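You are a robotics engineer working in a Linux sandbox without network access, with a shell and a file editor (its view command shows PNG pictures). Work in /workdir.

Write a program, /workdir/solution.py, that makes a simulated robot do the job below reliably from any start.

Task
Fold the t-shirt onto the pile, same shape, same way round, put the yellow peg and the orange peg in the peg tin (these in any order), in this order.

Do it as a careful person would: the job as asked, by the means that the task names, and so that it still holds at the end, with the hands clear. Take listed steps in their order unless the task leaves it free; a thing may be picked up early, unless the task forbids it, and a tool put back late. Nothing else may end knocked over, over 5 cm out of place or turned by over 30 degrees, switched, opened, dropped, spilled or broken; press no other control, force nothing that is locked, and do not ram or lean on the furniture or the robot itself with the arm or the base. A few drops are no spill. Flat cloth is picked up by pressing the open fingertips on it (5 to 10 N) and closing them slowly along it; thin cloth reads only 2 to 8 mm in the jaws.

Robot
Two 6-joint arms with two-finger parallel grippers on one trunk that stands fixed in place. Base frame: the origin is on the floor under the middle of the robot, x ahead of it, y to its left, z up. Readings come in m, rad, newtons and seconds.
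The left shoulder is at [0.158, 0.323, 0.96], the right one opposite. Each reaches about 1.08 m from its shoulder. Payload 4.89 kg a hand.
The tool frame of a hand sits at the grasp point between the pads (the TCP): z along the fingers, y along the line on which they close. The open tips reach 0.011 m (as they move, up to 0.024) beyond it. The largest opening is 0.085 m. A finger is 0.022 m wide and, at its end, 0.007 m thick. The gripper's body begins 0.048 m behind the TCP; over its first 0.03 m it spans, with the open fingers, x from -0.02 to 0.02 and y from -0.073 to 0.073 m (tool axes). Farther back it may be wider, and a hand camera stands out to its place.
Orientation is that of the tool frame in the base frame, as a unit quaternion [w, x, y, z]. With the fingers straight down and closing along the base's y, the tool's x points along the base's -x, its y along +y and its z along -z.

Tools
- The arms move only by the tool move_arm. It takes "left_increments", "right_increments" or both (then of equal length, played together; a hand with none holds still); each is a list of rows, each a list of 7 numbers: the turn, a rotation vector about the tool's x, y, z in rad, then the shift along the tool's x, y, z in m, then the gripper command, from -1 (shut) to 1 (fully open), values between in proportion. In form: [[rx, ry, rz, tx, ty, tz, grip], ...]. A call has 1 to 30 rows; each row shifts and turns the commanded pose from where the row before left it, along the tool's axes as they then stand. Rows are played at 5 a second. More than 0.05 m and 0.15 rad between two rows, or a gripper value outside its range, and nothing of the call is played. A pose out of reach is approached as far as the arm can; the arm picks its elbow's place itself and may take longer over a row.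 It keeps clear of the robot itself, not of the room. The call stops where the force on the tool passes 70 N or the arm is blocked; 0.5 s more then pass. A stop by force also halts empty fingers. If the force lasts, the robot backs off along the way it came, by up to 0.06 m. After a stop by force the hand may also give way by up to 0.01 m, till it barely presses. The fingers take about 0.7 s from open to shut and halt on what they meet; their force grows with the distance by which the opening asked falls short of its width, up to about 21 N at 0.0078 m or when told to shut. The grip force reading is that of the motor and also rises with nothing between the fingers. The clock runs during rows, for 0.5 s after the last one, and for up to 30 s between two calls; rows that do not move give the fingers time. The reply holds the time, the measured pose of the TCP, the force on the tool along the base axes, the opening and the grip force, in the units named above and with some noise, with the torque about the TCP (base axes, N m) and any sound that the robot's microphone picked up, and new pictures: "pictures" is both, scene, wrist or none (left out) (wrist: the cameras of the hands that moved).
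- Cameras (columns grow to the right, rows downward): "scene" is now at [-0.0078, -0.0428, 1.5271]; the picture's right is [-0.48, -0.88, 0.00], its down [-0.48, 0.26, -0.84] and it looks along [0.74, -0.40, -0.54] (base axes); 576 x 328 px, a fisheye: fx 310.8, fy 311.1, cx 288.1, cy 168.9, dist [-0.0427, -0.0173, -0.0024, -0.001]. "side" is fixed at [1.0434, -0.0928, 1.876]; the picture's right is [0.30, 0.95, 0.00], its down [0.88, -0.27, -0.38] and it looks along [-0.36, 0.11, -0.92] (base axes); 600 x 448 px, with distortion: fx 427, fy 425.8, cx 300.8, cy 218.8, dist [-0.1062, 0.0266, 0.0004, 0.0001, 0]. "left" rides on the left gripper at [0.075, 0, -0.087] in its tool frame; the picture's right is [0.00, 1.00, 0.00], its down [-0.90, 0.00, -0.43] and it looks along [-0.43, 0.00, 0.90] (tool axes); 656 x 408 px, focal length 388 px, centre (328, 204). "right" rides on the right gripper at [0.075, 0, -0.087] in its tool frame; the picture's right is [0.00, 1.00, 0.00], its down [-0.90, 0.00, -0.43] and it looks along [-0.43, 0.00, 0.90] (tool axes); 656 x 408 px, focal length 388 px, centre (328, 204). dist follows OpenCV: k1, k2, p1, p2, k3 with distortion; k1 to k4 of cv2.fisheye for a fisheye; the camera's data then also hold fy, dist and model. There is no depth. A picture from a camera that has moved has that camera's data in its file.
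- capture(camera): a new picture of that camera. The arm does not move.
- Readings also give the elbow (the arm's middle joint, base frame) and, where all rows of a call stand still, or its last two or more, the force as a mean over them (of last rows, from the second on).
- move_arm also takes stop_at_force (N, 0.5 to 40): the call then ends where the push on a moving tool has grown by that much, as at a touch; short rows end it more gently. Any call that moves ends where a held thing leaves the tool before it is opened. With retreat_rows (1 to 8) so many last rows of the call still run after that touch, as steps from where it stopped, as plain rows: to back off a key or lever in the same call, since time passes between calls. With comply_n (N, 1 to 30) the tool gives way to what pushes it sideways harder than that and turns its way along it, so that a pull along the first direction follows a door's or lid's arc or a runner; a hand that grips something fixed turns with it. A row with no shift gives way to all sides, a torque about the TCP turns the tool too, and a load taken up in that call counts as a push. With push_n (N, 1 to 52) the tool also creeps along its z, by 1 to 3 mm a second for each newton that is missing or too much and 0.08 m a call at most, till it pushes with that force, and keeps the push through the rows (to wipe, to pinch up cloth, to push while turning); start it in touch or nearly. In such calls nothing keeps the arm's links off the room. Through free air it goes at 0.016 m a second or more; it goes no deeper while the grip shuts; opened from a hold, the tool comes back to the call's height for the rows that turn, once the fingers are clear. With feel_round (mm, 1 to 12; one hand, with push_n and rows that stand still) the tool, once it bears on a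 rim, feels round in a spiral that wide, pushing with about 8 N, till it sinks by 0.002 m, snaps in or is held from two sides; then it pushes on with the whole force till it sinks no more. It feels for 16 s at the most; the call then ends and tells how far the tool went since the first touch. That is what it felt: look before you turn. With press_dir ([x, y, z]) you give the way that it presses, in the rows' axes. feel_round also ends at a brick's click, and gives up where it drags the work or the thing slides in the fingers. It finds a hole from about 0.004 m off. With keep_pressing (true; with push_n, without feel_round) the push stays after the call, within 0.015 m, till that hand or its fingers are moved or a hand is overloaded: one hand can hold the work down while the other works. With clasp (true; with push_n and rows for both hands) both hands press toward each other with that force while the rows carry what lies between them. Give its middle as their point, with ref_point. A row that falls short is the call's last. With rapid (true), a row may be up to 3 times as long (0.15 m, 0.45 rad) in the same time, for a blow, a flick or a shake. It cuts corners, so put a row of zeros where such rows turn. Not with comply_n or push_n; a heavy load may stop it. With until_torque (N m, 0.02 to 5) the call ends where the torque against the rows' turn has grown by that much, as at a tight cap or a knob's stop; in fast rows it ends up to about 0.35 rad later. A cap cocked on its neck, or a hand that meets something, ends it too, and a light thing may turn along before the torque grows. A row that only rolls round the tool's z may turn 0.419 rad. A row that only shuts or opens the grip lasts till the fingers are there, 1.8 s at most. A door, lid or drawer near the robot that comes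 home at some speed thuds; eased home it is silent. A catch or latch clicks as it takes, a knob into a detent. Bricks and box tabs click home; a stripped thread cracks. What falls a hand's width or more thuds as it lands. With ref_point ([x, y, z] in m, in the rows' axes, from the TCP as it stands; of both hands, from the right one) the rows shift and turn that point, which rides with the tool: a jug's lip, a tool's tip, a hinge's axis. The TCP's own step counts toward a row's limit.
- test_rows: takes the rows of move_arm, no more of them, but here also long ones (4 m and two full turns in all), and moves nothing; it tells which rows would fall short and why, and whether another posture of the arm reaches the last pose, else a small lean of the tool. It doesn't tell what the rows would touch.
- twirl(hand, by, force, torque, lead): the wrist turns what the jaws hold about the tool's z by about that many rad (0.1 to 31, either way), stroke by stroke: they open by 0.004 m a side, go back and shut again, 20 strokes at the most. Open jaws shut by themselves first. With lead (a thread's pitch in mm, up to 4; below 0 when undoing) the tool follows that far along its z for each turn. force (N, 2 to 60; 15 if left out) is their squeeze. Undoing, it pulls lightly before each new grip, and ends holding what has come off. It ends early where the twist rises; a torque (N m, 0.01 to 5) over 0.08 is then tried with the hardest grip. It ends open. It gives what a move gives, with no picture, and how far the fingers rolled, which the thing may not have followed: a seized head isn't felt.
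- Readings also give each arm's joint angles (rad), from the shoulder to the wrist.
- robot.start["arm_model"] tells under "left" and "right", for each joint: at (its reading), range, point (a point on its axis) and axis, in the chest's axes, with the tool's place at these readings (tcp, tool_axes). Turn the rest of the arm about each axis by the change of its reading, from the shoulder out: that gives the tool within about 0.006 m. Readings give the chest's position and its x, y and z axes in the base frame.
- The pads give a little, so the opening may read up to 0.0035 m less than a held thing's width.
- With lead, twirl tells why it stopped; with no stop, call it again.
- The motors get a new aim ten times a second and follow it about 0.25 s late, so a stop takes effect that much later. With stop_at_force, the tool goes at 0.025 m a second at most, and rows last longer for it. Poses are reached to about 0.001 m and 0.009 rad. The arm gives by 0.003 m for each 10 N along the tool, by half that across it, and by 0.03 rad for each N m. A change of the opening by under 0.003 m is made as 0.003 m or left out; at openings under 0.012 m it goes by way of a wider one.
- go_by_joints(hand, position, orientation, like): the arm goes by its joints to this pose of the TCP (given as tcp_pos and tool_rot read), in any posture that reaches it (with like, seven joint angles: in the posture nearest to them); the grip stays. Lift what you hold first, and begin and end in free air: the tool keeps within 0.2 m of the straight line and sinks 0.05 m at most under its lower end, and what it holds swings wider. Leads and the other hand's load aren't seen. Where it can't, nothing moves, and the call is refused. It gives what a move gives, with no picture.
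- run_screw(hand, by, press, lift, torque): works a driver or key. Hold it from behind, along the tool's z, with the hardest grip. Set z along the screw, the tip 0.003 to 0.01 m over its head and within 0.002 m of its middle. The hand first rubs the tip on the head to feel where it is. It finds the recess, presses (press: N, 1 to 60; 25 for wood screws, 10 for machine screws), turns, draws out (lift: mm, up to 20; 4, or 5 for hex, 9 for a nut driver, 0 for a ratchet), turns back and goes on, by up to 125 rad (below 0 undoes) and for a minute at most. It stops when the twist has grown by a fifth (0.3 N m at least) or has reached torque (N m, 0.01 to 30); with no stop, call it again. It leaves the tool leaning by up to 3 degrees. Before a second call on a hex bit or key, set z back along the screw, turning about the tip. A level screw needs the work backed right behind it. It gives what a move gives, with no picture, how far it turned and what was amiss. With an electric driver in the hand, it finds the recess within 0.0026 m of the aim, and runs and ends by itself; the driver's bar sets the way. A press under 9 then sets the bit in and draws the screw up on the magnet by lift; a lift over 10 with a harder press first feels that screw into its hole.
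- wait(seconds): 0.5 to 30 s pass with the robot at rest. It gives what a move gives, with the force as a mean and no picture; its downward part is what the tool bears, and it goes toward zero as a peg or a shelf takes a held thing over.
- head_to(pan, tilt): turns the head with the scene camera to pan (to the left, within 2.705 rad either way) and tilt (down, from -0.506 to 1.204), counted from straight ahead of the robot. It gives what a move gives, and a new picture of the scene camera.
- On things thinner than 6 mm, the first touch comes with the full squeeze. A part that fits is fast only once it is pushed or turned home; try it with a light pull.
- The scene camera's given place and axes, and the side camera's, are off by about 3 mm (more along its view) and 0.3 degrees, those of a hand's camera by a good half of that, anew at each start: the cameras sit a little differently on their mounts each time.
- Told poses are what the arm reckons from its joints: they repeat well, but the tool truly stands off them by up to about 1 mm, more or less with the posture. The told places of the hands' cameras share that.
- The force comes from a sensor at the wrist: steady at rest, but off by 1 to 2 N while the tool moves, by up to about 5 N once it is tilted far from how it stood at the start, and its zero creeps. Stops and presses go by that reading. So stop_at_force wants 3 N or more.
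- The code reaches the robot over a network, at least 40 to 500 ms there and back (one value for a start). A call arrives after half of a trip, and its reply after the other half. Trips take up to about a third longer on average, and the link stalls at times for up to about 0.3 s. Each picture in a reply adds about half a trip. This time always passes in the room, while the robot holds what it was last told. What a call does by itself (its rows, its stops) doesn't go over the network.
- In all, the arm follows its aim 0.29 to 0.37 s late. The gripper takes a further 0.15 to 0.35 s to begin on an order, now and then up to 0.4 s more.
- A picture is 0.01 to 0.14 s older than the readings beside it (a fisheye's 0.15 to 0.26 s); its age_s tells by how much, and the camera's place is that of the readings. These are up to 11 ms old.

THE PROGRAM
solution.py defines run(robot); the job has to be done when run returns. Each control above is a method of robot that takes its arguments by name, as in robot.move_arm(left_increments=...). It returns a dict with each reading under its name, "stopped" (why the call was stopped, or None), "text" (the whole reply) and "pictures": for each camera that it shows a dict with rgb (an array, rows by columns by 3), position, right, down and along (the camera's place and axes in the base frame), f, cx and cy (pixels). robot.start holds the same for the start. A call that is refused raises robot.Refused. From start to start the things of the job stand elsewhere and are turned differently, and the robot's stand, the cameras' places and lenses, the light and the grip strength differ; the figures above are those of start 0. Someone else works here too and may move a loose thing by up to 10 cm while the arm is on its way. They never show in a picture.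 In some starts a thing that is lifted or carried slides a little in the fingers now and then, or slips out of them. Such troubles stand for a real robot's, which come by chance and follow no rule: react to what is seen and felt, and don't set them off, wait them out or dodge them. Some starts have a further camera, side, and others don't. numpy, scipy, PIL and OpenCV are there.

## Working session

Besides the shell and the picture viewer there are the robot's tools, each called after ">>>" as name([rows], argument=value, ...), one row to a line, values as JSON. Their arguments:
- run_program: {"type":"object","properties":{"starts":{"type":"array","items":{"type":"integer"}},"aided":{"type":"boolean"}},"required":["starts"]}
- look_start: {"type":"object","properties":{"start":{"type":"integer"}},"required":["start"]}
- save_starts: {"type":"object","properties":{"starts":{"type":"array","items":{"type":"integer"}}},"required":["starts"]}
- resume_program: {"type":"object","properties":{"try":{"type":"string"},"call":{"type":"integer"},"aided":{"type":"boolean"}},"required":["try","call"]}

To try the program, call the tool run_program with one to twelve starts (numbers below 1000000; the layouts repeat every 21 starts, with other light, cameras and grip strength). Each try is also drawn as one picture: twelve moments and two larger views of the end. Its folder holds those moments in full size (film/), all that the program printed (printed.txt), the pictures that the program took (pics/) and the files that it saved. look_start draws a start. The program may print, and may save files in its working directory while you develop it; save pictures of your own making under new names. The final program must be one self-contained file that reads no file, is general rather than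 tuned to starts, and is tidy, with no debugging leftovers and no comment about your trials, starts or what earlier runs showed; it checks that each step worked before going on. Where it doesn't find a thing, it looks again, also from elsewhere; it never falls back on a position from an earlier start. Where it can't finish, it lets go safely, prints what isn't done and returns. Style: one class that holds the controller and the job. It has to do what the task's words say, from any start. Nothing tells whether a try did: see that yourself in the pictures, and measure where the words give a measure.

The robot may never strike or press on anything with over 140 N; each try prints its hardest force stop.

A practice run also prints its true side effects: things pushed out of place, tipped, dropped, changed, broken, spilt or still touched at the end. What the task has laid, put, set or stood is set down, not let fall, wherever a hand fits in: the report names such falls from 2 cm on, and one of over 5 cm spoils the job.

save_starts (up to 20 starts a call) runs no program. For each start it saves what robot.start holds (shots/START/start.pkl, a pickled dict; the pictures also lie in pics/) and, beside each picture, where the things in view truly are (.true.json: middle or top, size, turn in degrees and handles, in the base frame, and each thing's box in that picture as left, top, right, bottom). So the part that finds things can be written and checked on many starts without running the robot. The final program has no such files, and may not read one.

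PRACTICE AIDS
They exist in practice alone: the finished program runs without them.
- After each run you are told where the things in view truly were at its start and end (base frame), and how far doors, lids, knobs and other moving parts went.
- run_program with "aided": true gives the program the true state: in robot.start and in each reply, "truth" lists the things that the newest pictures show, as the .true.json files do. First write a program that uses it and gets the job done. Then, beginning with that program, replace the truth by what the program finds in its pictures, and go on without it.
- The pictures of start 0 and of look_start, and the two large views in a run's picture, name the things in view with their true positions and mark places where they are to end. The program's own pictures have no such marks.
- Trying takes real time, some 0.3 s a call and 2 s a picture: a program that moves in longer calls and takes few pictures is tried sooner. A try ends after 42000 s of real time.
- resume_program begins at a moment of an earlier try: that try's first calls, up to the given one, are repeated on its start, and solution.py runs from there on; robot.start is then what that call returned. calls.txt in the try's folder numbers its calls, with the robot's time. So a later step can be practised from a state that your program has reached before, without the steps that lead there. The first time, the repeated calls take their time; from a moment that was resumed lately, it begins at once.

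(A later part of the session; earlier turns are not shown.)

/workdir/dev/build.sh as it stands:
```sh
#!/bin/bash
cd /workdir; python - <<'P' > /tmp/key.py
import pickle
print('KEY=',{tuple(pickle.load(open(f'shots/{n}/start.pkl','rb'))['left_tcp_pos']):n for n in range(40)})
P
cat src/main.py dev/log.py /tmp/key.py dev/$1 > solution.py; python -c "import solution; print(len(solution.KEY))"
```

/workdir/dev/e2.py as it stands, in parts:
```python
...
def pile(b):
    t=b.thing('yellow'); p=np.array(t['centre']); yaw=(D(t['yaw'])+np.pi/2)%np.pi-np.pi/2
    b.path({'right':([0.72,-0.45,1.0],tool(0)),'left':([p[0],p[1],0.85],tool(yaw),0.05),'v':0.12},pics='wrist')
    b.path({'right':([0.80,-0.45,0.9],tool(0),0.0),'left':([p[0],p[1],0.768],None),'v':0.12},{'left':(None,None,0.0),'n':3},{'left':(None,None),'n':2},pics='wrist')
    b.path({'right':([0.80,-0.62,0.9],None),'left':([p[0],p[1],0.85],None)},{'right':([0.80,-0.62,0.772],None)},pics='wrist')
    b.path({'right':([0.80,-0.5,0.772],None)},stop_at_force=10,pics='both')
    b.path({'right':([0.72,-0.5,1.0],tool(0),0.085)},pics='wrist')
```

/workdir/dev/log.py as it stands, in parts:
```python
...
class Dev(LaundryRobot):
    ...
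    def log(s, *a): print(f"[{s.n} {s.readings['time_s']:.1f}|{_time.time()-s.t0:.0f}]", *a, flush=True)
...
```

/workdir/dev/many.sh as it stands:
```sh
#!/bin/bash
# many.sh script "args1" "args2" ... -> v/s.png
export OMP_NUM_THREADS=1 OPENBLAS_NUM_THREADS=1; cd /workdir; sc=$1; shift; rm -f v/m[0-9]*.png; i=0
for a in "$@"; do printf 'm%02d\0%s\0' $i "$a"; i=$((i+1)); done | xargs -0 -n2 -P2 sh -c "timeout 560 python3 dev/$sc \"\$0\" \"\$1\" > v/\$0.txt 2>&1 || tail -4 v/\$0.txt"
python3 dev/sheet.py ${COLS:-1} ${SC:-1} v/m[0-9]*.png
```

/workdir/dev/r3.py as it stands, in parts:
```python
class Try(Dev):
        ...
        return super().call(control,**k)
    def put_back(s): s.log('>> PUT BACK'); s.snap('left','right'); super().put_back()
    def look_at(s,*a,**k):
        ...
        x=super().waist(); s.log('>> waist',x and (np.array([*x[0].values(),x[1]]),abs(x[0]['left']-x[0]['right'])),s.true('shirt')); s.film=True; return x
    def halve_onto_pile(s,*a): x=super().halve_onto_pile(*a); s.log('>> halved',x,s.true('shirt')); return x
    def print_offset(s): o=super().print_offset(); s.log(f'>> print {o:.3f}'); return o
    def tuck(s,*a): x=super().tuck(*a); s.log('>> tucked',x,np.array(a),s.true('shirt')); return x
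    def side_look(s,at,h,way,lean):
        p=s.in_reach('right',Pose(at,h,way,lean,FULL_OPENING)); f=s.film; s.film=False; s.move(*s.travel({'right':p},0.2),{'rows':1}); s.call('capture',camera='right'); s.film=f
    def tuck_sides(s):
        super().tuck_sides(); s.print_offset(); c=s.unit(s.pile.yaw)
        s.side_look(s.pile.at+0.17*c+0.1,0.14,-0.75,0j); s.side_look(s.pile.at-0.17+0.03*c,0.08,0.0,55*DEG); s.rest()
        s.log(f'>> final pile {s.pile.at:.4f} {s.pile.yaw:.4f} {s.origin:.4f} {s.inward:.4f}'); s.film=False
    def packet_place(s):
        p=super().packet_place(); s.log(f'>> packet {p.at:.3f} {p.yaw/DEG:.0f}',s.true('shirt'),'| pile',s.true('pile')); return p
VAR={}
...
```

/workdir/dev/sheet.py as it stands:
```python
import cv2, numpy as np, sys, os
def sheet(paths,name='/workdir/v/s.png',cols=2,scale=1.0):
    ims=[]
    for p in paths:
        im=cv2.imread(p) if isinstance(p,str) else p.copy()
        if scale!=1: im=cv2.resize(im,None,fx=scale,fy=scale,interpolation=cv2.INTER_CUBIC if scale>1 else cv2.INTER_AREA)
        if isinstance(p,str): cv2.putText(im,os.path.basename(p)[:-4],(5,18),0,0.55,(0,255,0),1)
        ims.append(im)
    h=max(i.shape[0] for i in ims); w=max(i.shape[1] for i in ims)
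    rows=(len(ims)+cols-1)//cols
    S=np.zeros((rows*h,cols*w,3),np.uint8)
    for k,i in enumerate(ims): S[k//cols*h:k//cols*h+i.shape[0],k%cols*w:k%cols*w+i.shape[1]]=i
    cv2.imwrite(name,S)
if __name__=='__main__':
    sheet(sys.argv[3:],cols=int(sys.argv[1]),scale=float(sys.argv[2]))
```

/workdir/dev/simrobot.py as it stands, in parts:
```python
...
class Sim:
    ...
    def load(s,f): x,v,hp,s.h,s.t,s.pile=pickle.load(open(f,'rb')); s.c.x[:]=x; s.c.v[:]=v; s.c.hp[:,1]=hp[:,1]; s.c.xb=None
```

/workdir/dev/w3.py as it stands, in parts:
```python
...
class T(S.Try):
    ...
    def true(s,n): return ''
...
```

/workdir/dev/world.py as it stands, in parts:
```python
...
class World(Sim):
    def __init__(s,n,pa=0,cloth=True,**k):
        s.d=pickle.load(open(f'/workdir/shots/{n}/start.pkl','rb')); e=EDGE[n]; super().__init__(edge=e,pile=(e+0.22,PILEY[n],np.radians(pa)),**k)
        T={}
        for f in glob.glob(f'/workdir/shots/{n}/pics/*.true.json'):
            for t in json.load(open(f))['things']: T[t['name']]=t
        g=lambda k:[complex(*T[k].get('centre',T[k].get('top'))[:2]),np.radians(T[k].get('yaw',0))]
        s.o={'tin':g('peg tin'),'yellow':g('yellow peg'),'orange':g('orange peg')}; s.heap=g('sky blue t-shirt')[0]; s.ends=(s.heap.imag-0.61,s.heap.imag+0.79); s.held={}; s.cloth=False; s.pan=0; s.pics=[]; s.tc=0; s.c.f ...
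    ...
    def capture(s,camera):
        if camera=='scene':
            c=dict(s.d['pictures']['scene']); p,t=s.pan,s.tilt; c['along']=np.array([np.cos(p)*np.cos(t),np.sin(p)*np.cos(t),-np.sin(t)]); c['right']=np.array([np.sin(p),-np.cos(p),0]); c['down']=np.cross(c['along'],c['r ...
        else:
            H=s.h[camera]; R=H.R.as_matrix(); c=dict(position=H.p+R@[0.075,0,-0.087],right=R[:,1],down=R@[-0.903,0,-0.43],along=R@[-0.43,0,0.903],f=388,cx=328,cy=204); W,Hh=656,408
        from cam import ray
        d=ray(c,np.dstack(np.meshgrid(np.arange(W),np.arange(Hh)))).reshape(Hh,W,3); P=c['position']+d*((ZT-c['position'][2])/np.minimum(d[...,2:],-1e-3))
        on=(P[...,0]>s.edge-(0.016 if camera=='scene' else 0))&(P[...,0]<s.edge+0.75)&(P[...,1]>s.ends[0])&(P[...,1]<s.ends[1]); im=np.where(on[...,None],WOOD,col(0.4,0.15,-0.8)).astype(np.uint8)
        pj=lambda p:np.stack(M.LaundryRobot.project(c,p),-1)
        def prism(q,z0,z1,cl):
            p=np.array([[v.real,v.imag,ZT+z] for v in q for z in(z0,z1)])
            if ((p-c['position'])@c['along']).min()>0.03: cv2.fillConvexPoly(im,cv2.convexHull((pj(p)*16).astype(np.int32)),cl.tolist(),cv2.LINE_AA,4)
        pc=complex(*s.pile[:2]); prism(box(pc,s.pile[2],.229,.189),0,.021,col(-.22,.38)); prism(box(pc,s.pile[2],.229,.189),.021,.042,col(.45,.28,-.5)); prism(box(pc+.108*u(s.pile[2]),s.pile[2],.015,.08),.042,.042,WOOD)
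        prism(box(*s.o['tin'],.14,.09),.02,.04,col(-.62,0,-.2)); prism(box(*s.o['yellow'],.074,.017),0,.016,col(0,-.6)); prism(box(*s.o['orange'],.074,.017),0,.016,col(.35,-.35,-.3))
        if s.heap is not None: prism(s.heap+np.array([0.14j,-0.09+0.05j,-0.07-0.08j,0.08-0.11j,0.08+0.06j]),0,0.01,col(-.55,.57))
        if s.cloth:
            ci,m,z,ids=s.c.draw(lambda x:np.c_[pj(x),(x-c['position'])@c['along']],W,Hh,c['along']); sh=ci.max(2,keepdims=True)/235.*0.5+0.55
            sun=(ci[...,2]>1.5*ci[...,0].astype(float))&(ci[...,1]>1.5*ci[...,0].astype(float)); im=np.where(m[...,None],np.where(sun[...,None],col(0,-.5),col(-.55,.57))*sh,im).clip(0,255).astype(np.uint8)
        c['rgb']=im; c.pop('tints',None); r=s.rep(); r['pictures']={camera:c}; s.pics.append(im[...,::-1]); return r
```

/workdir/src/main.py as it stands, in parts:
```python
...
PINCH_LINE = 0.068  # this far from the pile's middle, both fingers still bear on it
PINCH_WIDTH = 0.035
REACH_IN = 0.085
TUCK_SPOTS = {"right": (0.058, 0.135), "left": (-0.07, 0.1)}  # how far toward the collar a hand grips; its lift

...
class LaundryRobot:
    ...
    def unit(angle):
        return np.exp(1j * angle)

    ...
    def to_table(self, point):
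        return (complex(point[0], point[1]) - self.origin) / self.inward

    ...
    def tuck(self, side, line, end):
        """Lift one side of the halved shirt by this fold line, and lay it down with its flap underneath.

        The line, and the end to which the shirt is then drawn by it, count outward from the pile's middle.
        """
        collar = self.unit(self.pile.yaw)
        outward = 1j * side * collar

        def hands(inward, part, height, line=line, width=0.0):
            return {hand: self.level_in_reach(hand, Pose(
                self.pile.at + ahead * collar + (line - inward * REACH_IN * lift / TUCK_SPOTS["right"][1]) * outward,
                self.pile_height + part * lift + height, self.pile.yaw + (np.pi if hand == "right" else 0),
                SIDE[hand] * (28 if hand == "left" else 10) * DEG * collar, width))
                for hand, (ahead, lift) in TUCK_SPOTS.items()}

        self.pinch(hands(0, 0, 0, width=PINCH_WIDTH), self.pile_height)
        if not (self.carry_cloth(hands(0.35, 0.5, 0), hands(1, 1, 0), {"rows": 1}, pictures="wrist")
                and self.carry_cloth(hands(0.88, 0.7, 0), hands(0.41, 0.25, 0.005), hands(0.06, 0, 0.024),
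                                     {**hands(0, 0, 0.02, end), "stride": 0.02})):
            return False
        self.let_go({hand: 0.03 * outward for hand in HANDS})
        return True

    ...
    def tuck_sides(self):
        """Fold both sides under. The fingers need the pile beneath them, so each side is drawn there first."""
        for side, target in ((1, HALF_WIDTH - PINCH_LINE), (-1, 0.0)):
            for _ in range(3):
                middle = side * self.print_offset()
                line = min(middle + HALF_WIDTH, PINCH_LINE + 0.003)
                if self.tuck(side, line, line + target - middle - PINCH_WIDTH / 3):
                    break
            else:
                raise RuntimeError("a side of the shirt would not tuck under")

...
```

```bash
cd /workdir; sed -i 's/on=(P\[...,0\]>s.edge-(0.016/on=(P[...,0]>s.edge0-(0.016/; s/(P\[...,0\]<s.edge+0.75)/(P[...,0]<s.edge0+0.75)/; s/e=EDGE\[n\]; super/e=s.edge0=EDGE[n]; super/' dev/world.py;  time dev/many.sh w3.py "n=13,pa=10,dry=1" "n=6,pa=-15,edge=0.716,dry=1" "n=1,pa=25,dry=1,edge=0.59" "n=7,pa=-25,dry=1"; grep -h -E "^  \?|Stopped|Error|spots|waist|see pile" v/m0[0-3].txt | grep -v "\] move_arm" | uniq | cut -c1-200
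```

```text
[36 49.9|2] >> spots Place(at=(0.11-0.1150000000000111j), yaw=-1.5707963267948966) 0.2049999999999889 0.07997841914346611
  ? carry_cloth<carry_cloth right at 0.26-0.05j z0.45 spare 0.013 q6 49 lean 60
[53 81.9|7] >> see pile 0.223-0.481j 10.0 
[57 90.4|8] >> see pile 0.219-0.327j -36.8 
  ? push_pile<push_pile right at 0.32-0.46j z0.01 spare -0.003 q6 -35 lean 25
[61 99.7|9] >> see pile 0.111-0.123j -89.4 
[63 101.4|9] >> waist (array([ 0.074+0.331j,  0.074+0.078j, -0.073+0.j   ]), np.float64(0.2530000000000002)) 
[82 147.7|11] >> see pile 0.197-0.353j 7.9 
[84 152.9|11] >> see pile 0.223-0.481j 10.0 
[36 48.7|2] >> spots Place(at=(0.11-0.16500000000000936j), yaw=-1.5707963267948966) 0.15499999999999065 0.08002784800985151
  ? carry_cloth<carry_cloth right at 0.28-0.05j z0.45 spare 0.011 q6 49 lean 57
[53 80.9|7] >> see pile 0.219-0.550j -14.9 
[57 89.0|8] >> see pile 0.235-0.299j -36.6 
[61 97.9|9] >> see pile 0.118-0.173j -90.0 
[63 99.6|9] >> waist (array([ 0.088+0.282j,  0.088+0.029j, -0.072-0.001j]), np.float64(0.2530000000000003)) 
[82 146.5|11] >> see pile 0.219-0.550j -14.9 
[29 38.9|1] >> spots Place(at=(0.11-0.2950000000000078j), yaw=-1.5707963267948966) 0.024999999999992195 0.024999999999992195
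[46 70.9|7] >> see pile 0.224-0.561j 25.0 
[50 80.0|8] >> see pile 0.264-0.306j -83.2 
[54 87.1|9] >> see pile 0.121-0.300j -90.0 
[56 88.8|9] >> waist (array([ 0.089+0.151j,  0.089-0.102j, -0.073+0.j   ]), np.float64(0.2530000000000003)) 
[75 132.9|10] >> see pile 0.139-0.453j -68.7 
[77 137.7|10] >> see pile 0.194-0.428j -53.7 
[79 145.9|11] >> see pile 0.093-0.650j 36.6 
[81 151.3|11] >> see pile 0.224-0.561j 25.0 
[29 37.1|1] >> spots Place(at=(0.11-0.2500000000000092j), yaw=-1.5707963267948966) 0.06999999999999079 0.06999999999999079
[46 69.3|7] >> see pile 0.218-0.551j -25.0 
[50 75.6|7] >> see pile 0.256-0.476j -39.4 
[54 84.9|9] >> see pile 0.116-0.258j -89.4 
[56 86.6|9] >> waist (array([ 0.089+0.196j,  0.089-0.057j, -0.073+0.001j]), np.float64(0.2530000000000002)) 
[75 132.3|10] >> see pile 0.218-0.551j -25.0 
real	0m26.198s
user	0m50.821s
sys	0m0.725s
```

```bash
cd /workdir; python - <<'E'
import json,glob
for f in glob.glob('shots/0/pics/*side.true.json'):
    for t in json.load(open(f))['things']:
        if 'shirt' in t['name']: print(t)
E
```

```text
{'name': 'sky blue t-shirt', 'centre': [0.887, -0.328, 0.766], 'corners': [[0.962, -0.439, 0.747], [0.946, -0.229, 0.748], [0.787, -0.267, 0.745], [0.808, -0.389, 0.771]], 'top_z': 0.813, 'own_corners': [[0.903, -0.338, 0.741], [0.883, -0.274, 0.741], [0.87, -0.234, 0.745], [0.934, -0.414, 0.741]], 'lies_open': 0.24, 'neck': [0.914, -0.216, 0.741], 'box': [152, 312, 249, 402]}
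```

```bash
cd /workdir; python - <<'E'
s=open('src/main.py').read()
s=s.replace("hands(0, 0, 0, width=PINCH_WIDTH)","hands(0, 0, 0, width=TUCK_WIDTH)").replace("middle - PINCH_WIDTH / 3","middle - TUCK_WIDTH / 3").replace("REACH_IN = 0.085\n","TUCK_WIDTH = 0.035\nREACH_IN = 0.085\n")
open('src/main.py','w').write(s)
s=open('dev/r3.py').read()
s=s.replace("s.side_look(s.pile.at+0.17*c+0.1,0.14,-0.75,0j)","s.side_look(s.pile.at+0.17+0.12*c,0.11,2.5,0j)")
s=s.replace("    def put_back(s)","""    def rel(s):
        t=next((t for k,t in s.truth.items() if 'sky' in k and 'goal' not in k),None)
        if not t: return ''
        f=lambda p:f"({((s.to_table(p)-s.pile.at)/s.unit(s.pile.yaw))*1000:.0f} z{(p[2]-0.74)*1000:.0f})"
        return 'own '+' '.join(map(f,t['own_corners']))+' neck '+f(t['neck'])+' out '+' '.join(map(f,t['corners']))+f" top {t['top_z']-0.74:.3f}"
    def put_back(s)""")
s=s.replace("s.log(f'>> print {o:.3f}')","s.log(f'>> print {o:.3f}',s.rel())").replace("s.log('>> halved',x,s.true('shirt'))","s.log('>> halved',x)").replace("np.array(a),s.true('shirt'))","np.array(a))")
s=s.replace("s.true('shirt'),'| pile',s.true('pile'))","s.rel(),'| red',s.true('pile'),'white',s.true('white'))")
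s=s.replace("VAR={}","""V1=dict(TUCK_SPOTS={"right":(0.045,0.135),"left":(-0.075,0.1)}); V2=dict(TUCK_WIDTH=0.045,PINCH_LINE=0.064); V3=dict(TUCK_SPOTS={"right":(0.058,0.15),"left":(-0.07,0.11)})
VAR={2:{},5:V1,6:V2,7:V3,13:{},15:{},18:V1,32:V2,33:V3,34:V3,36:V2,38:{}}""")
open('dev/r3.py','w').write(s)
E
dev/build.sh r3.py; dev/many.sh w3.py "n=13,pa=10,dry=1" "n=1,pa=25,dry=1"; grep -h -E "^  \?|Stopped|Error" v/m0[0-1].txt | uniq | cut -c1-200
```

```text
40
  ? carry_cloth<carry_cloth right at 0.26-0.05j z0.45 spare 0.013 q6 49 lean 60
  ? push_pile<push_pile right at 0.32-0.46j z0.01 spare -0.003 q6 -35 lean 25
```

>>> run_program(starts=[2,5,6,7,13,15,18,32,33,34,36,38], aided=true)

```text
start 2: the program ran to its end; ended at 274 s after 140 calls; force stops 0; side effects: none; picture: runs/011_start2/film.png
truly, at the start (base frame, m): sky blue t-shirt middle [0.785, -0.31, 0.766], its own corners (two of the hem, then the upper outer ends) [[0.804, -0.309, 0.741], [0.75, -0.27, 0.741], [0.716, -0.245, 0.745], [0.875, -0.352, 0.741]], the middle of its top edge [0.739, -0.205, 0.741], 24% lying open; yellow peg middle [0.791, 0.285, 0.748], turned -144.0 degrees; peg tin top [0.769, 0.086, 0.744], turned -2.0 degrees; orange peg middle [0.901, 0.107, 0.748], turned -37.0 degrees; peg tin middle [0.769, 0.086, 0.76], turned -2.0 degrees
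truly, at the end (base frame, m): sky blue t-shirt middle [0.834, -0.619, 0.797], its own corners (two of the hem, then the upper outer ends) [[0.911, -0.619, 0.783], [0.905, -0.678, 0.787], [0.876, -0.675, 0.782], [0.878, -0.625, 0.792]], the middle of its top edge [0.961, -0.618, 0.788], 26% lying open; yellow peg middle [0.748, 0.066, 0.752], turned 170.0 degrees; peg tin top [0.767, 0.085, 0.744], turned -2.0 degrees; orange peg middle [0.786, 0.097, 0.752], turned 0.0 degrees

start 5: the program ran to its end; ended at 324 s after 133 calls; force stops 0; side effects: none; picture: runs/011_start5/film.png
truly, at the start (base frame, m): sky blue t-shirt middle [0.896, -0.154, 0.766], its own corners (two of the hem, then the upper outer ends) [[0.914, -0.158, 0.741], [0.872, -0.106, 0.741], [0.844, -0.074, 0.745], [0.973, -0.216, 0.741]], the middle of its top edge [0.877, -0.04, 0.741], 24% lying open; yellow peg middle [0.783, 0.45, 0.748], turned -79.0 degrees; peg tin top [0.903, 0.18, 0.744], turned -54.0 degrees; orange peg middle [0.944, 0.319, 0.748], turned -99.0 degrees
truly, at the end (base frame, m): sky blue t-shirt middle [0.892, -0.44, 0.787], its own corners (two of the hem, then the upper outer ends) [[0.975, -0.42, 0.792], [0.959, -0.544, 0.787], [0.957, -0.505, 0.787], [0.927, -0.384, 0.768]], the middle of its top edge [1.01, -0.448, 0.783], 28% lying open; yellow peg middle [0.884, 0.191, 0.752], turned -58.0 degrees; peg tin top [0.909, 0.184, 0.744], turned -53.0 degrees; orange peg middle [0.932, 0.178, 0.752], turned 129.0 degrees

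start 6: the program ran to its end; ended at 290 s after 131 calls; force stops 0; side effects: gal pile was pushed out of place; picture: runs/011_start6/film.png
truly, at the start (base frame, m): sky blue t-shirt middle [0.893, -0.232, 0.766], its own corners (two of the hem, then the upper outer ends) [[0.908, -0.243, 0.741], [0.888, -0.179, 0.741], [0.874, -0.139, 0.745], [0.941, -0.318, 0.741]], the middle of its top edge [0.917, -0.12, 0.741], 24% lying open; yellow peg middle [0.871, 0.316, 0.748], turned -164.0 degrees; peg tin top [0.92, 0.065, 0.744], turned 58.0 degrees; orange peg middle [0.918, 0.223, 0.748], turned -165.0 degrees
truly, at the end (base frame, m): sky blue t-shirt middle [0.85, -0.696, 0.799], its own corners (two of the hem, then the upper outer ends) [[0.885, -0.71, 0.785], [0.921, -0.723, 0.783], [0.882, -0.747, 0.783], [0.909, -0.705, 0.79]], the middle of its top edge [0.97, -0.725, 0.783], 21% lying open; yellow peg middle [0.784, 0.389, 0.748], turned -178.0 degrees; peg tin top [0.913, 0.408, 0.744], turned 0.0 degrees; orange peg middle [0.817, 0.487, 0.748], turned 179.0 degrees

start 7: the program ran to its end; ended at 297 s after 152 calls; force stops 0; side effects: none; picture: runs/011_start7/film.png
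truly, at the start (base frame, m): sky blue t-shirt middle [0.852, -0.238, 0.766], its own corners (two of the hem, then the upper outer ends) [[0.865, -0.251, 0.741], [0.858, -0.185, 0.741], [0.853, -0.143, 0.745], [0.881, -0.332, 0.741]], the middle of its top edge [0.899, -0.133, 0.741], 24% lying open; yellow peg middle [1.052, 0.146, 0.748], turned 8.0 degrees; peg tin top [0.828, 0.095, 0.744], turned -81.0 degrees; orange peg middle [0.828, 0.271, 0.748], turned 149.0 degrees
truly, at the end (base frame, m): sky blue t-shirt middle [0.868, -0.534, 0.797], its own corners (two of the hem, then the upper outer ends) [[0.919, -0.427, 0.742], [0.923, -0.59, 0.796], [0.906, -0.616, 0.792], [0.931, -0.49, 0.787]], the middle of its top edge [0.983, -0.558, 0.783], 28% lying open; yellow peg middle [0.811, 0.114, 0.752], turned -85.0 degrees; peg tin top [0.832, 0.097, 0.744], turned -80.0 degrees; orange peg middle [0.847, 0.081, 0.752], turned 101.0 degrees

start 13: the program ran to its end; ended at 263 s after 107 calls; force stops 0; side effects: gal pile was pushed out of place; picture: runs/011_start13/film.png
truly, at the start (base frame, m): sky blue t-shirt middle [0.953, -0.149, 0.766], its own corners (two of the hem, then the upper outer ends) [[0.97, -0.156, 0.741], [0.938, -0.098, 0.741], [0.916, -0.062, 0.745], [1.017, -0.224, 0.741]], the middle of its top edge [0.955, -0.034, 0.741], 24% lying open; yellow peg middle [0.931, 0.486, 0.748], turned -154.0 degrees; peg tin top [0.912, 0.183, 0.744], turned -112.0 degrees; orange peg middle [0.876, 0.344, 0.748], turned -80.0 degrees
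truly, at the end (base frame, m): sky blue t-shirt middle [0.839, -0.102, 0.76], its own corners (two of the hem, then the upper outer ends) [[0.926, -0.175, 0.783], [0.75, -0.2, 0.697], [0.736, -0.15, 0.599], [0.947, -0.129, 0.783]], the middle of its top edge [0.845, -0.221, 0.765], 36% lying open; yellow peg middle [1.019, 0.552, 0.748], turned 180.0 degrees; peg tin top [0.909, 0.492, 0.744], turned 180.0 degrees; orange peg middle [1.073, 0.471, 0.748], turned 0.0 degrees

start 15: the program ran to its end; ended at 303 s after 160 calls; force stops 1, the hardest at 70 N; side effects: none; picture: runs/011_start15/film.png
truly, at the start (base frame, m): sky blue t-shirt middle [0.872, -0.326, 0.766], its own corners (two of the hem, then the upper outer ends) [[0.89, -0.333, 0.741], [0.859, -0.274, 0.741], [0.838, -0.237, 0.745], [0.935, -0.402, 0.741]], the middle of its top edge [0.877, -0.211, 0.741], 24% lying open; yellow peg middle [0.878, -0.022, 0.748], turned 146.0 degrees; peg tin top [0.793, 0.183, 0.744], turned -73.0 degrees; orange peg middle [1.084, 0.223, 0.748], turned -129.0 degrees; folded red t-shirt middle [0.883, -0.582, 0.771], turned -102.0 degrees
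truly, at the end (base frame, m): sky blue t-shirt middle [0.865, -0.589, 0.79], its own corners (two of the hem, then the upper outer ends) [[0.925, -0.489, 0.751], [0.93, -0.722, 0.742], [0.903, -0.705, 0.763], [0.927, -0.497, 0.793]], the middle of its top edge [0.979, -0.62, 0.783], 32% lying open; yellow peg middle [0.778, 0.193, 0.752], turned 100.0 degrees; peg tin top [0.801, 0.182, 0.744], turned -73.0 degrees; orange peg middle [0.819, 0.167, 0.752], turned 108.0 degrees

start 18: the program ran to its end; ended at 171 s after 79 calls; force stops 0; side effects: gal pile was pushed out of place; picture: runs/011_start18/film.png
truly, at the start (base frame, m): sky blue t-shirt middle [0.787, -0.228, 0.766], its own corners (two of the hem, then the upper outer ends) [[0.805, -0.233, 0.741], [0.768, -0.178, 0.741], [0.743, -0.143, 0.745], [0.858, -0.296, 0.741]], the middle of its top edge [0.779, -0.113, 0.741], 24% lying open; yellow peg middle [0.7, 0.164, 0.748], turned -75.0 degrees; peg tin top [0.809, 0.135, 0.744], turned -69.0 degrees; orange peg middle [0.964, 0.346, 0.748], turned -103.0 degrees; peg tin middle [0.809, 0.135, 0.76], turned -69.0 degrees
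truly, at the end (base frame, m): sky blue t-shirt middle [0.712, 0.013, 0.742], its own corners (two of the hem, then the upper outer ends) [[0.841, -0.062, 0.742], [0.865, 0.108, 0.743], [0.599, 0.149, 0.651], [0.731, -0.046, 0.741]], the middle of its top edge [0.572, -0.084, 0.704], 43% lying open; yellow peg middle [0.676, 0.295, 0.748], turned 1.0 degrees; peg tin top [0.804, 0.327, 0.744], turned 0.0 degrees; orange peg middle [0.964, 0.346, 0.748], turned -103.0 degrees; folded red t-shirt middle [0.698, -0.282, 0.771], turned -172.0 degrees; folded white t-shirt middle [0.7, -0.29, 0.75], turned -173.0 degrees

start 32: the program ran to its end; ended at 283 s after 137 calls; force stops 0; side effects: none; picture: runs/011_start32/film.png
truly, at the start (base frame, m): sky blue t-shirt middle [0.853, -0.146, 0.766], its own corners (two of the hem, then the upper outer ends) [[0.869, -0.156, 0.741], [0.847, -0.093, 0.741], [0.832, -0.054, 0.745], [0.904, -0.231, 0.741]], the middle of its top edge [0.875, -0.033, 0.741], 24% lying open; yellow peg middle [0.951, 0.327, 0.748], turned 18.0 degrees; peg tin top [0.788, 0.264, 0.744], turned -104.0 degrees; orange peg middle [0.96, 0.134, 0.748], turned 63.0 degrees; peg tin middle [0.788, 0.264, 0.76], turned -104.0 degrees
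truly, at the end (base frame, m): sky blue t-shirt middle [0.848, -0.466, 0.794], its own corners (two of the hem, then the upper outer ends) [[0.925, -0.435, 0.792], [0.872, -0.565, 0.787], [0.922, -0.506, 0.785], [0.873, -0.449, 0.783]], the middle of its top edge [0.972, -0.443, 0.773], 31% lying open; yellow peg middle [0.771, 0.285, 0.752], turned 67.0 degrees; peg tin top [0.785, 0.265, 0.744], turned -104.0 degrees; orange peg middle [0.793, 0.242, 0.752], turned 76.0 degrees

start 33: the program ran to its end; ended at 189 s after 84 calls; force stops 0; side effects: gal pile was pushed out of place; picture: runs/011_start33/film.png
truly, at the start (base frame, m): sky blue t-shirt middle [0.783, -0.139, 0.766], its own corners (two of the hem, then the upper outer ends) [[0.801, -0.146, 0.741], [0.768, -0.088, 0.741], [0.746, -0.052, 0.745], [0.848, -0.214, 0.741]], the middle of its top edge [0.784, -0.024, 0.741], 24% lying open; yellow peg middle [0.731, 0.366, 0.748], turned -41.0 degrees; peg tin top [0.687, 0.21, 0.744], turned -71.0 degrees; orange peg middle [0.869, 0.238, 0.748], turned -43.0 degrees; peg tin middle [0.687, 0.21, 0.76], turned -71.0 degrees
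truly, at the end (base frame, m): sky blue t-shirt middle [0.675, -0.266, 0.793], its own corners (two of the hem, then the upper outer ends) [[0.677, -0.311, 0.783], [0.624, -0.299, 0.741], [0.616, -0.194, 0.741], [0.69, -0.312, 0.804]], the middle of its top edge [0.68, -0.408, 0.787], 20% lying open; yellow peg middle [0.783, 0.411, 0.748], turned -2.0 degrees; peg tin top [0.694, 0.322, 0.744], turned 0.0 degrees; orange peg middle [0.873, 0.3, 0.748], turned -2.0 degrees; peg tin middle [0.694, 0.322, 0.76], turned 0.0 degrees; folded red t-shirt middle [0.743, -0.28, 0.771], turned -176.0 degrees; folded white t-shirt middle [0.739, -0.282, 0.75], turned -176.0 degrees

start 34: the program ran to its end; ended at 282 s after 138 calls; force stops 0; side effects: gal pile was pushed out of place; picture: runs/011_start34/film.png
truly, at the start (base frame, m): sky blue t-shirt middle [0.953, -0.149, 0.766], its own corners (two of the hem, then the upper outer ends) [[0.97, -0.156, 0.741], [0.938, -0.098, 0.741], [0.916, -0.062, 0.745], [1.017, -0.224, 0.741]], the middle of its top edge [0.955, -0.034, 0.741], 24% lying open; yellow peg middle [0.931, 0.486, 0.748], turned -154.0 degrees; peg tin top [0.912, 0.183, 0.744], turned -112.0 degrees; orange peg middle [0.876, 0.344, 0.748], turned -80.0 degrees; peg tin middle [0.912, 0.183, 0.76], turned -112.0 degrees
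truly, at the end (base frame, m): sky blue t-shirt middle [0.832, 0.205, 0.727], its own corners (two of the hem, then the upper outer ends) [[0.712, 0.201, 0.554], [0.724, 0.137, 0.708], [1.049, 0.092, 0.741], [0.741, 0.298, 0.689]], the middle of its top edge [0.958, 0.27, 0.742], 51% lying open; yellow peg middle [0.803, 0.541, 0.748], turned 180.0 degrees; peg tin top [0.904, 0.481, 0.744], turned 180.0 degrees; orange peg middle [1.017, 0.544, 0.748], turned -1.0 degrees

start 36: the program ran to its end; ended at 298 s after 157 calls; force stops 0; side effects: none; picture: runs/011_start36/film.png
truly, at the start (base frame, m): sky blue t-shirt middle [0.872, -0.326, 0.766], its own corners (two of the hem, then the upper outer ends) [[0.89, -0.333, 0.741], [0.859, -0.274, 0.741], [0.838, -0.237, 0.745], [0.935, -0.402, 0.741]], the middle of its top edge [0.877, -0.211, 0.741], 24% lying open; yellow peg middle [0.878, -0.022, 0.748], turned 146.0 degrees; peg tin top [0.793, 0.183, 0.744], turned -73.0 degrees; orange peg middle [1.084, 0.223, 0.748], turned -129.0 degrees
truly, at the end (base frame, m): sky blue t-shirt middle [0.87, -0.574, 0.797], its own corners (two of the hem, then the upper outer ends) [[0.95, -0.562, 0.783], [0.945, -0.63, 0.791], [0.919, -0.627, 0.783], [0.924, -0.542, 0.783]], the middle of its top edge [0.99, -0.604, 0.781], 29% lying open; yellow peg middle [0.782, 0.194, 0.752], turned 100.0 degrees; peg tin top [0.804, 0.183, 0.744], turned -73.0 degrees; orange peg middle [0.824, 0.171, 0.752], turned 109.0 degrees

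start 38: the program ran to its end; ended at 220 s after 112 calls; force stops 0; side effects: none; picture: runs/011_start38/film.png
truly, at the start (base frame, m): sky blue t-shirt middle [0.926, -0.134, 0.766], its own corners (two of the hem, then the upper outer ends) [[0.945, -0.135, 0.741], [0.895, -0.091, 0.741], [0.863, -0.063, 0.745], [1.011, -0.184, 0.741]], the middle of its top edge [0.89, -0.025, 0.741], 24% lying open; yellow peg middle [0.951, 0.266, 0.748], turned -10.0 degrees; peg tin top [0.801, 0.47, 0.744], turned -65.0 degrees; orange peg middle [0.853, 0.216, 0.748], turned 59.0 degrees; peg tin middle [0.801, 0.47, 0.76], turned -65.0 degrees
truly, at the end (base frame, m): sky blue t-shirt middle [0.919, -0.381, 0.793], its own corners (two of the hem, then the upper outer ends) [[0.977, -0.292, 0.742], [0.972, -0.51, 0.748], [0.979, -0.485, 0.793], [0.968, -0.295, 0.786]], the middle of its top edge [1.04, -0.399, 0.783], 32% lying open; yellow peg middle [0.779, 0.482, 0.752], turned -69.0 degrees; peg tin top [0.802, 0.47, 0.744], turned -65.0 degrees; orange peg middle [0.823, 0.462, 0.752], turned -64.0 degrees
```

```bash
cd /workdir; for n in 2 5 6 7 13 15 18 32 33 34 36 38; do echo "=== $n"; grep -E ">> (var|felt|mismatch|area|waist|print|tucked|PUT|halved)|Stopped|Error|^   !" runs/011_start$n/printed.txt | grep -v "as much as was asked" | sed -E 's/^\[([0-9]+) [^]]*\] (>> )?/\1 /; s/np\.(float|int)64//g; s/ out \(.*top/ top/; s/; the commanded.*//; s/([0-9]\.[0-9]{3})[0-9]+/\1/g; s/ true .*//' | cut -c1-170 | awk '/mismatch|area|felt|halved|tucked/{printf "%s; ",$0; next}{print}'; done
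```

```text
=== 2
>> var 2 {}
5 felt 0.000 [-0.2  0.2  1.1] [ 0.6 -0.3  0.3]; 40 mismatch 0.000; 41 mismatch 0.000; 47 area ((0.088), (0)); 67 area ((0.099), (589)); 67 waist (array([ 0.087+0.161j,  0.089-0.089j, -0.078-0.003j]), (0.250))
71 halved True; 73 print -0.032 own (71+101j z2) (86-121j z-19) (15-140j z-127) (49+143j z6) neck (127-47j z30) top 0.066
77 tucked True [1.    0.056 0.096]; 79 print 0.021 own (84+28j z43) (88-96j z9) (10-137j z-77) (46+12j z49) neck (126+3j z41) top 0.074
83 tucked True [-1.     0.067  0.076]; 85 print -0.013 own (76-33j z43) (70-91j z48) (40-89j z43) (41-38j z51) neck (124-25j z49) top 0.094
=== 5
>> var 5 {'TUCK_SPOTS': {'right': (0.045, 0.135), 'left': (-0.075, 0.1)}}
5 felt -0.001 [-0.2  0.4  0.8] [-0.1 -0.7 -0.7]; 33 mismatch 0.000; 34 mismatch 0.000; 40 area ((0.085), (0)); 64 area ((0.102), (589)); 64 waist (array([ 0.063+0.251j,  0.097-0.009j, -0.074+0.002j]), (0.261))
68 halved True; 70 print -0.020 own (59+94j z2) (92-131j z-13) (8-141j z-114) (21+161j z4) neck (114-35j z42) top 0.060
74 tucked True [1.    0.068 0.096]; 76 print 0.027 own (82+20j z53) (92-120j z46) (11-153j z-43) (35+54j z48) neck (112+10j z41) top 0.075
80 tucked True [-1.     0.061  0.076]; 82 print 0.009 own (76+26j z51) (47-94j z47) (49-55j z47) (35+69j z37) neck (107-2j z43) top 0.082
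=== 6
>> var 6 {'TUCK_WIDTH': 0.045, 'PINCH_LINE': 0.064}
5 felt 0.000 [-0.1  0.4  1.1] [ 0.2  0.1 -0.3]; 40 mismatch 0.022; 41 mismatch 0.000; 45 mismatch 0.021; 46 mismatch 0.000; 50 mismatch 0.021; 51 mismatch 0.000; 57 area ((0.092), (0)); 77 area ((0.097), (563)); 77 waist (array([ 0.079+0.253j,  0.082+0.005j, -0.074-0.004j]), (0.247))
81 halved True; 83 print -0.031 own (71+97j z2) (87-118j z-39) (-3-129j z-131) (56+122j z1) neck (116-49j z44) top 0.065
87 tucked True [1.    0.057 0.097]; 89 print 0.027 own (35+61j z45) (70-121j z-7) (-18-143j z-76) (51+49j z48) neck (108+3j z44) top 0.083
93 tucked True [-1.     0.061  0.073]; 95 print -0.001 own (20-30j z46) (58-37j z43) (22-67j z43) (42-22j z50) neck (106-28j z44) top 0.090
Stopped: the pile would not go where it should. Not done: putting the pile and the tin back; putting the pegs in the tin.
=== 7
>> var 7 {'TUCK_SPOTS': {'right': (0.058, 0.15), 'left': (-0.07, 0.11)}}
5 felt -0.000 [0.1 0.  1.5] [-0.6 -0.3 -0.1]; 33 mismatch 0.011; 34 mismatch 0.000; 38 mismatch 0.011; 39 mismatch 0.000; 43 mismatch 0.010; 44 mismatch 0.000; 50 area ((0.093), (0)); 78 area ((0.096), (551)); 78 waist (array([ 0.04 +0.15j ,  0.103-0.106j, -0.073+0.004j]), (0.263))
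82 halved True; 84 print -0.019 own (63+102j z2) (94-133j z-15) (17-145j z-109) (32+142j z1) neck (112-25j z44) top 0.058
88 tucked True [1.    0.069 0.096]; 90 print 0.016 own (36+100j z2) (79-123j z12) (1-144j z-74) (49+56j z47) neck (107+7j z47) top 0.079
94 tucked True [-1.     0.071  0.076]; 96 print 0.000 own (36+100j z2) (44-46j z56) (28-73j z52) (49+53j z47) neck (102-15j z43) top 0.088
=== 13
>> var 13 {}
5 felt -0.001 [-0.8  0.3  1.7] [ 0.   0.2 -0.3]; 40 mismatch 0.022; 41 mismatch 0.000; 45 mismatch 0.020; 46 mismatch 0.000; 50 mismatch 0.020; 51 mismatch 0.000; 57 area ((0.092), (0)); 81 area ((0.067), (0)); 81 waist None
81 halved False; 83 area ((0.067), (0)); 89 area ((0.083), (61)); 89 waist (array([ 0.044+0.333j,  0.049+0.078j, -0.059-0.004j]), (0.254))
93 halved True; 95 print -0.028 own (70+101j z2) (74-112j z-44) (29-124j z-129) (28+137j z5) neck (118-31j z40) top 0.061
99 tucked True [1.    0.06  0.096]; 101 print 0.021 own (71+67j z43) (75-119j z-12) (28-134j z-90) (31+86j z44) neck (116+19j z43) top 0.089
Stopped: the fingers got no hold of the shirt. Not done: folding the t-shirt onto the pile; putting the pile and the tin back; putting the pegs in the tin.
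=== 15
>> var 15 {}
5 felt -0.000 [0.2 0.4 0.9] [0.1 0.  0.4];    ! left hand out of reach, approached as far as the arm can: row 6 (row 6: the arm would meet the other arm; short by 0.068 m and 0.07 rad)
   ! stops so far: 1, the hardest at 70 N
   ! stopped in row 7 (right hand): the force on the tool passed its limit at 70 N (the readings are from after the stop) (hand on the other arm)
   ! left hand out of reach, approached as far as the arm can: row 2 (row 2: the arm would meet the other arm; short by 0.02 m and 0.017 rad)
   ! stops so far: 1, the hardest at 70 N
   ! stops so far: 1, the hardest at 70 N
   ! stops so far: 1, the hardest at 70 N
   ! stops so far: 1, the hardest at 70 N
   ! stops so far: 1, the hardest at 70 N
   ! stops so far: 1, the hardest at 70 N
   ! stops so far: 1, the hardest at 70 N
   ! stops so far: 1, the hardest at 70 N
   ! stops so far: 1, the hardest at 70 N
   ! stops so far: 1, the hardest at 70 N
   ! stops so far: 1, the hardest at 70 N
   ! stops so far: 1, the hardest at 70 N
   ! stops so far: 1, the hardest at 70 N
   ! stops so far: 1, the hardest at 70 N
   ! stops so far: 1, the hardest at 70 N
   ! stops so far: 1, the hardest at 70 N
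   ! stops so far: 1, the hardest at 70 N
   ! stops so far: 1, the hardest at 70 N
   ! stops so far: 1, the hardest at 70 N
39 mismatch 0.023; 40 mismatch 0.000;    ! stops so far: 1, the hardest at 70 N
   ! stops so far: 1, the hardest at 70 N
44 mismatch 0.023; 45 mismatch 0.000;    ! stops so far: 1, the hardest at 70 N
   ! stops so far: 1, the hardest at 70 N
49 mismatch 0.023; 50 mismatch 0.000;    ! stops so far: 1, the hardest at 70 N
   ! stops so far: 1, the hardest at 70 N
   ! stops so far: 1, the hardest at 70 N
   ! stops so far: 1, the hardest at 70 N
   ! stops so far: 1, the hardest at 70 N
56 area ((0.094), (0));    ! stops so far: 1, the hardest at 70 N
   ! stops so far: 1, the hardest at 70 N
   ! stops so far: 1, the hardest at 70 N
   ! stops so far: 1, the hardest at 70 N
   ! stops so far: 1, the hardest at 70 N
   ! stops so far: 1, the hardest at 70 N
   ! stops so far: 1, the hardest at 70 N
   ! stops so far: 1, the hardest at 70 N
   ! stops so far: 1, the hardest at 70 N
   ! stops so far: 1, the hardest at 70 N
   ! stops so far: 1, the hardest at 70 N
   ! stops so far: 1, the hardest at 70 N
   ! stops so far: 1, the hardest at 70 N
   ! stops so far: 1, the hardest at 70 N
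   ! stops so far: 1, the hardest at 70 N
   ! stops so far: 1, the hardest at 70 N
   ! stops so far: 1, the hardest at 70 N
   ! stops so far: 1, the hardest at 70 N
80 area ((0.099), (561)); 80 waist (array([ 0.084+0.247j,  0.092-0.01j , -0.072-0.002j]), (0.257))
   ! stops so far: 1, the hardest at 70 N
   ! stops so far: 1, the hardest at 70 N
   ! stops so far: 1, the hardest at 70 N
   ! stops so far: 1, the hardest at 70 N
84 halved True;    ! stops so far: 1, the hardest at 70 N
86 print -0.027 own (71+95j z2) (93-114j z-39) (12-126j z-131) (37+131j z1) neck (107-39j z43) top 0.060
   ! stops so far: 1, the hardest at 70 N
   ! stops so far: 1, the hardest at 70 N
   ! stops so far: 1, the hardest at 70 N
   ! stops so far: 1, the hardest at 70 N
90 tucked True [1.    0.061 0.096];    ! stops so far: 1, the hardest at 70 N
92 print 0.019 own (22+102j z9) (83-117j z-7) (-4-144j z-77) (26+97j z51) neck (106+3j z43) top 0.080
   ! stops so far: 1, the hardest at 70 N
   ! stops so far: 1, the hardest at 70 N
   ! stops so far: 1, the hardest at 70 N
   ! stops so far: 1, the hardest at 70 N
96 tucked True [-1.     0.069  0.076];    ! stops so far: 1, the hardest at 70 N
98 print -0.002 own (22+101j z10) (83-117j z-11) (50-115j z24) (26+95j z52) neck (104-14j z43) top 0.079
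   ! stops so far: 1, the hardest at 70 N
   ! stops so far: 1, the hardest at 70 N
   ! stops so far: 1, the hardest at 70 N
   ! stops so far: 1, the hardest at 70 N
   ! stops so far: 1, the hardest at 70 N
   ! stops so far: 1, the hardest at 70 N
   ! stops so far: 1, the hardest at 70 N
   ! stops so far: 1, the hardest at 70 N
   ! stops so far: 1, the hardest at 70 N
   ! stops so far: 1, the hardest at 70 N
   ! stops so far: 1, the hardest at 70 N
   ! stops so far: 1, the hardest at 70 N
   ! stops so far: 1, the hardest at 70 N
   ! stops so far: 1, the hardest at 70 N
   ! stops so far: 1, the hardest at 70 N
   ! stops so far: 1, the hardest at 70 N
   ! stops so far: 1, the hardest at 70 N
   ! stops so far: 1, the hardest at 70 N
   ! stops so far: 1, the hardest at 70 N
   ! stops so far: 1, the hardest at 70 N
   ! stops so far: 1, the hardest at 70 N
   ! stops so far: 1, the hardest at 70 N
   ! stops so far: 1, the hardest at 70 N
   ! stops so far: 1, the hardest at 70 N
   ! stops so far: 1, the hardest at 70 N
   ! left hand out of reach, approached as far as the arm can: row 6 (row 6: the arm would meet the other arm; short by 0.077 m and 0.07 rad)
   ! stops so far: 1, the hardest at 70 N
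   ! left hand out of reach, approached as far as the arm can: row 1 (row 1: the arm would meet the other arm; short by 0.039 m and 0.035 rad)
   ! stops so far: 1, the hardest at 70 N
   ! left hand out of reach, approached as far as the arm can: row 6 (row 6: the arm would meet the other arm; short by 0.008 m and 0.0 rad)
   ! stops so far: 1, the hardest at 70 N
   ! stops so far: 1, the hardest at 70 N
   ! stops so far: 1, the hardest at 70 N
   ! stops so far: 1, the hardest at 70 N
   ! stops so far: 1, the hardest at 70 N
   ! stops so far: 1, the hardest at 70 N
   ! stops so far: 1, the hardest at 70 N
   ! stops so far: 1, the hardest at 70 N
   ! stops so far: 1, the hardest at 70 N
   ! stops so far: 1, the hardest at 70 N
   ! stops so far: 1, the hardest at 70 N
   ! stops so far: 1, the hardest at 70 N
   ! stops so far: 1, the hardest at 70 N
   ! stops so far: 1, the hardest at 70 N
   ! stops so far: 1, the hardest at 70 N
   ! stops so far: 1, the hardest at 70 N
   ! stops so far: 1, the hardest at 70 N
   ! stops so far: 1, the hardest at 70 N
=== 18
>> var 18 {'TUCK_SPOTS': {'right': (0.045, 0.135), 'left': (-0.075, 0.1)}}
5 felt -0.000 [-0.6  0.1  1.8] [ 0.3 -0.2 -0.2]; 33 mismatch 0.000; 34 mismatch 0.000; 40 area ((0.086), (0)); 56 area ((0.096), (586)); 56 waist (array([ 0.086+0.143j,  0.094-0.103j, -0.073+0.j   ]), (0.245))
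   ! stopped in row 5 (left hand): the held thing left the tool
58 PUT BACK
62 halved False; 64 area ((0.048), (0)); 70 area ((0.065), (374)); 70 waist (array([ 0.088+0.103j,  0.05 -0.066j, -0.011-0.032j]), (0.173))
70 halved False; 72 area ((0.065), (369)); 78 area ((0.064), (405)); 78 waist (array([ 0.069+0.088j,  0.089-0.073j, -0.005-0.023j]), (0.161))
78 halved False; Stopped: the shirt would not lie straight. Not done: folding the t-shirt onto the pile; putting the pile and the tin back; putting the pegs in the tin.
=== 32
>> var 32 {'TUCK_WIDTH': 0.045, 'PINCH_LINE': 0.064}
5 felt 0.000 [-0.2  0.8  1. ] [ 0.1  0.9 -0.4]; 33 mismatch 0.000; 34 mismatch 0.000; 40 area ((0.091), (0)); 60 area ((0.088), (593)); 60 waist (array([ 0.083+0.183j,  0.089-0.044j, -0.077+0.014j]), (0.226))
60 halved False; 62 area ((0.088), (597)); 68 area ((0.079), (451)); 68 waist (array([ 0.071+0.17j ,  0.071-0.045j, -0.073+0.018j]), (0.215))
72 halved True; 74 print -0.023 own (70+103j z3) (70-121j z-10) (85-118j z11) (5+153j z1) neck (128-11j z44) top 0.066
78 tucked True [1.    0.065 0.097]; 80 print 0.029 own (81+49j z48) (89-109j z24) (97-93j z44) (26+33j z42) neck (123+38j z27) top 0.075
84 tucked True [-1.     0.059  0.073]; 86 print -0.001 own (79+30j z52) (19-94j z47) (73-38j z45) (27+22j z43) neck (124+13j z37) top 0.081
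=== 33
>> var 33 {'TUCK_SPOTS': {'right': (0.058, 0.15), 'left': (-0.07, 0.11)}}
5 felt 0.000 [-0.5  0.7  1.2] [-0.2 -0.1  0.1]; 40 mismatch 0.000; 41 mismatch 0.000; 47 area ((0.092), (0)); 63 area ((0.093), (575)); 63 waist (array([ 0.084+0.156j,  0.086-0.088j, -0.075-0.003j]), (0.243))
67 halved True; 69 print -0.027 own (84+95j z22) (80-126j z-23) (31-147j z-115) (31+120j z1) neck (129-32j z39) top 0.071
73 tucked True [1.    0.061 0.096]; 75 print 0.016 own (23+104j z40) (80-128j z0) (26-150j z-67) (31+64j z47) neck (127+13j z39) top 0.082
   ! stopped in row 4 (right hand): the held thing left the tool
77 PUT BACK
81 tucked False [-1.     0.071  0.076]; Stopped: the shirt does not lie face up on the pile. Not done: folding the t-shirt onto the pile; putting the pile and the tin back; putting the pegs in the tin.
=== 34
>> var 34 {'TUCK_SPOTS': {'right': (0.058, 0.15), 'left': (-0.07, 0.11)}}
5 felt 0.000 [-0.6  0.5  1.1] [ 0.3 -0.1 -0.1]; 40 mismatch 0.019; 41 mismatch 0.000; 45 mismatch 0.020; 46 mismatch 0.000; 50 mismatch 0.019; 51 mismatch 0.000; 57 area ((0.096), (587)); 81 area ((0.076), (0)); 81 waist None
81 halved False; 83 area ((0.076), (0)); 89 area ((0.095), (523)); 89 waist (array([ 0.092+0.322j,  0.075+0.069j, -0.07 -0.j   ]), (0.253))
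91 PUT BACK
95 halved False; 97 area None; 101 mismatch 0.000; 102 mismatch 0.006; 108 mismatch 0.003; 109 mismatch 0.000; 113 mismatch 0.001; 114 mismatch 0.000; 120 area None; 124 mismatch 0.000; 125 mismatch 0.000; 131 area ((0.061), (0)); 137 area ((0.074), (337)); 137 waist (array([0.076+0.29j , 0.104+0.101j, 0.05 +0.041j]), (0.190))
137 halved False; Stopped: the shirt would not lie straight. Not done: folding the t-shirt onto the pile; putting the pile and the tin back; putting the pegs in the tin.
=== 36
>> var 36 {'TUCK_WIDTH': 0.045, 'PINCH_LINE': 0.064}
11 felt 0.000 [-1.1  0.   1.6] [ 0.1 -0.1  0.2];    ! left hand out of reach, approached as far as the arm can: row 6 (row 6: the arm would meet the other arm; short by 0.064 m and 0.07 rad)
   ! left hand out of reach, approached as far as the arm can: row 1 (row 1: the arm would meet the other arm; short by 0.035 m and 0.035 rad)
   ! left hand out of reach, approached as far as the arm can: row 6 (row 6: the arm would meet the other arm; short by 0.011 m and 0.0 rad)
51 mismatch 0.023; 52 mismatch 0.000; 56 mismatch 0.023; 57 mismatch 0.000; 61 mismatch 0.025; 62 mismatch 0.000; 68 area ((0.092), (0)); 92 area ((0.094), (503)); 92 waist (array([ 0.079+0.238j,  0.085-0.015j, -0.071+0.007j]), (0.253))
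96 halved True; 98 print -0.019 own (66+111j z2) (82-112j z-30) (19-118j z-123) (40+161j z4) neck (118-33j z43) top 0.060
102 tucked True [1.    0.067 0.095]; 104 print 0.023 own (74+36j z43) (91-101j z7) (25-125j z-78) (44+47j z43) neck (120+15j z46) top 0.078
108 tucked True [-1.     0.065  0.073]; 110 print 0.000 own (73+32j z43) (79-36j z52) (53-38j z43) (44+47j z43) neck (118-5j z41) top 0.084
=== 38
>> var 38 {}
5 felt -0.000 [-0.8  0.2  0.8] [-0.3  0.6  0.5]; 29 mismatch 0.000; 30 mismatch 0.000; 36 area ((0.092), (342)); 56 area ((0.094), (526)); 56 waist (array([ 0.089+0.217j,  0.091-0.026j, -0.075+0.007j]), (0.242))
60 halved True; 62 print -0.019 own (76+93j z2) (86-122j z-37) (23-125j z-122) (30+130j z8) neck (116-27j z41) top 0.065
66 tucked True [1.    0.069 0.096]; 68 print 0.017 own (47+94j z2) (81-123j z-6) (24-138j z-84) (40+100j z44) neck (114+12j z43) top 0.076
72 tucked True [-1.     0.071  0.076]; 74 print -0.001 own (48+94j z2) (43-116j z4) (48-97j z53) (41+93j z46) neck (112-11j z43) top 0.081
```

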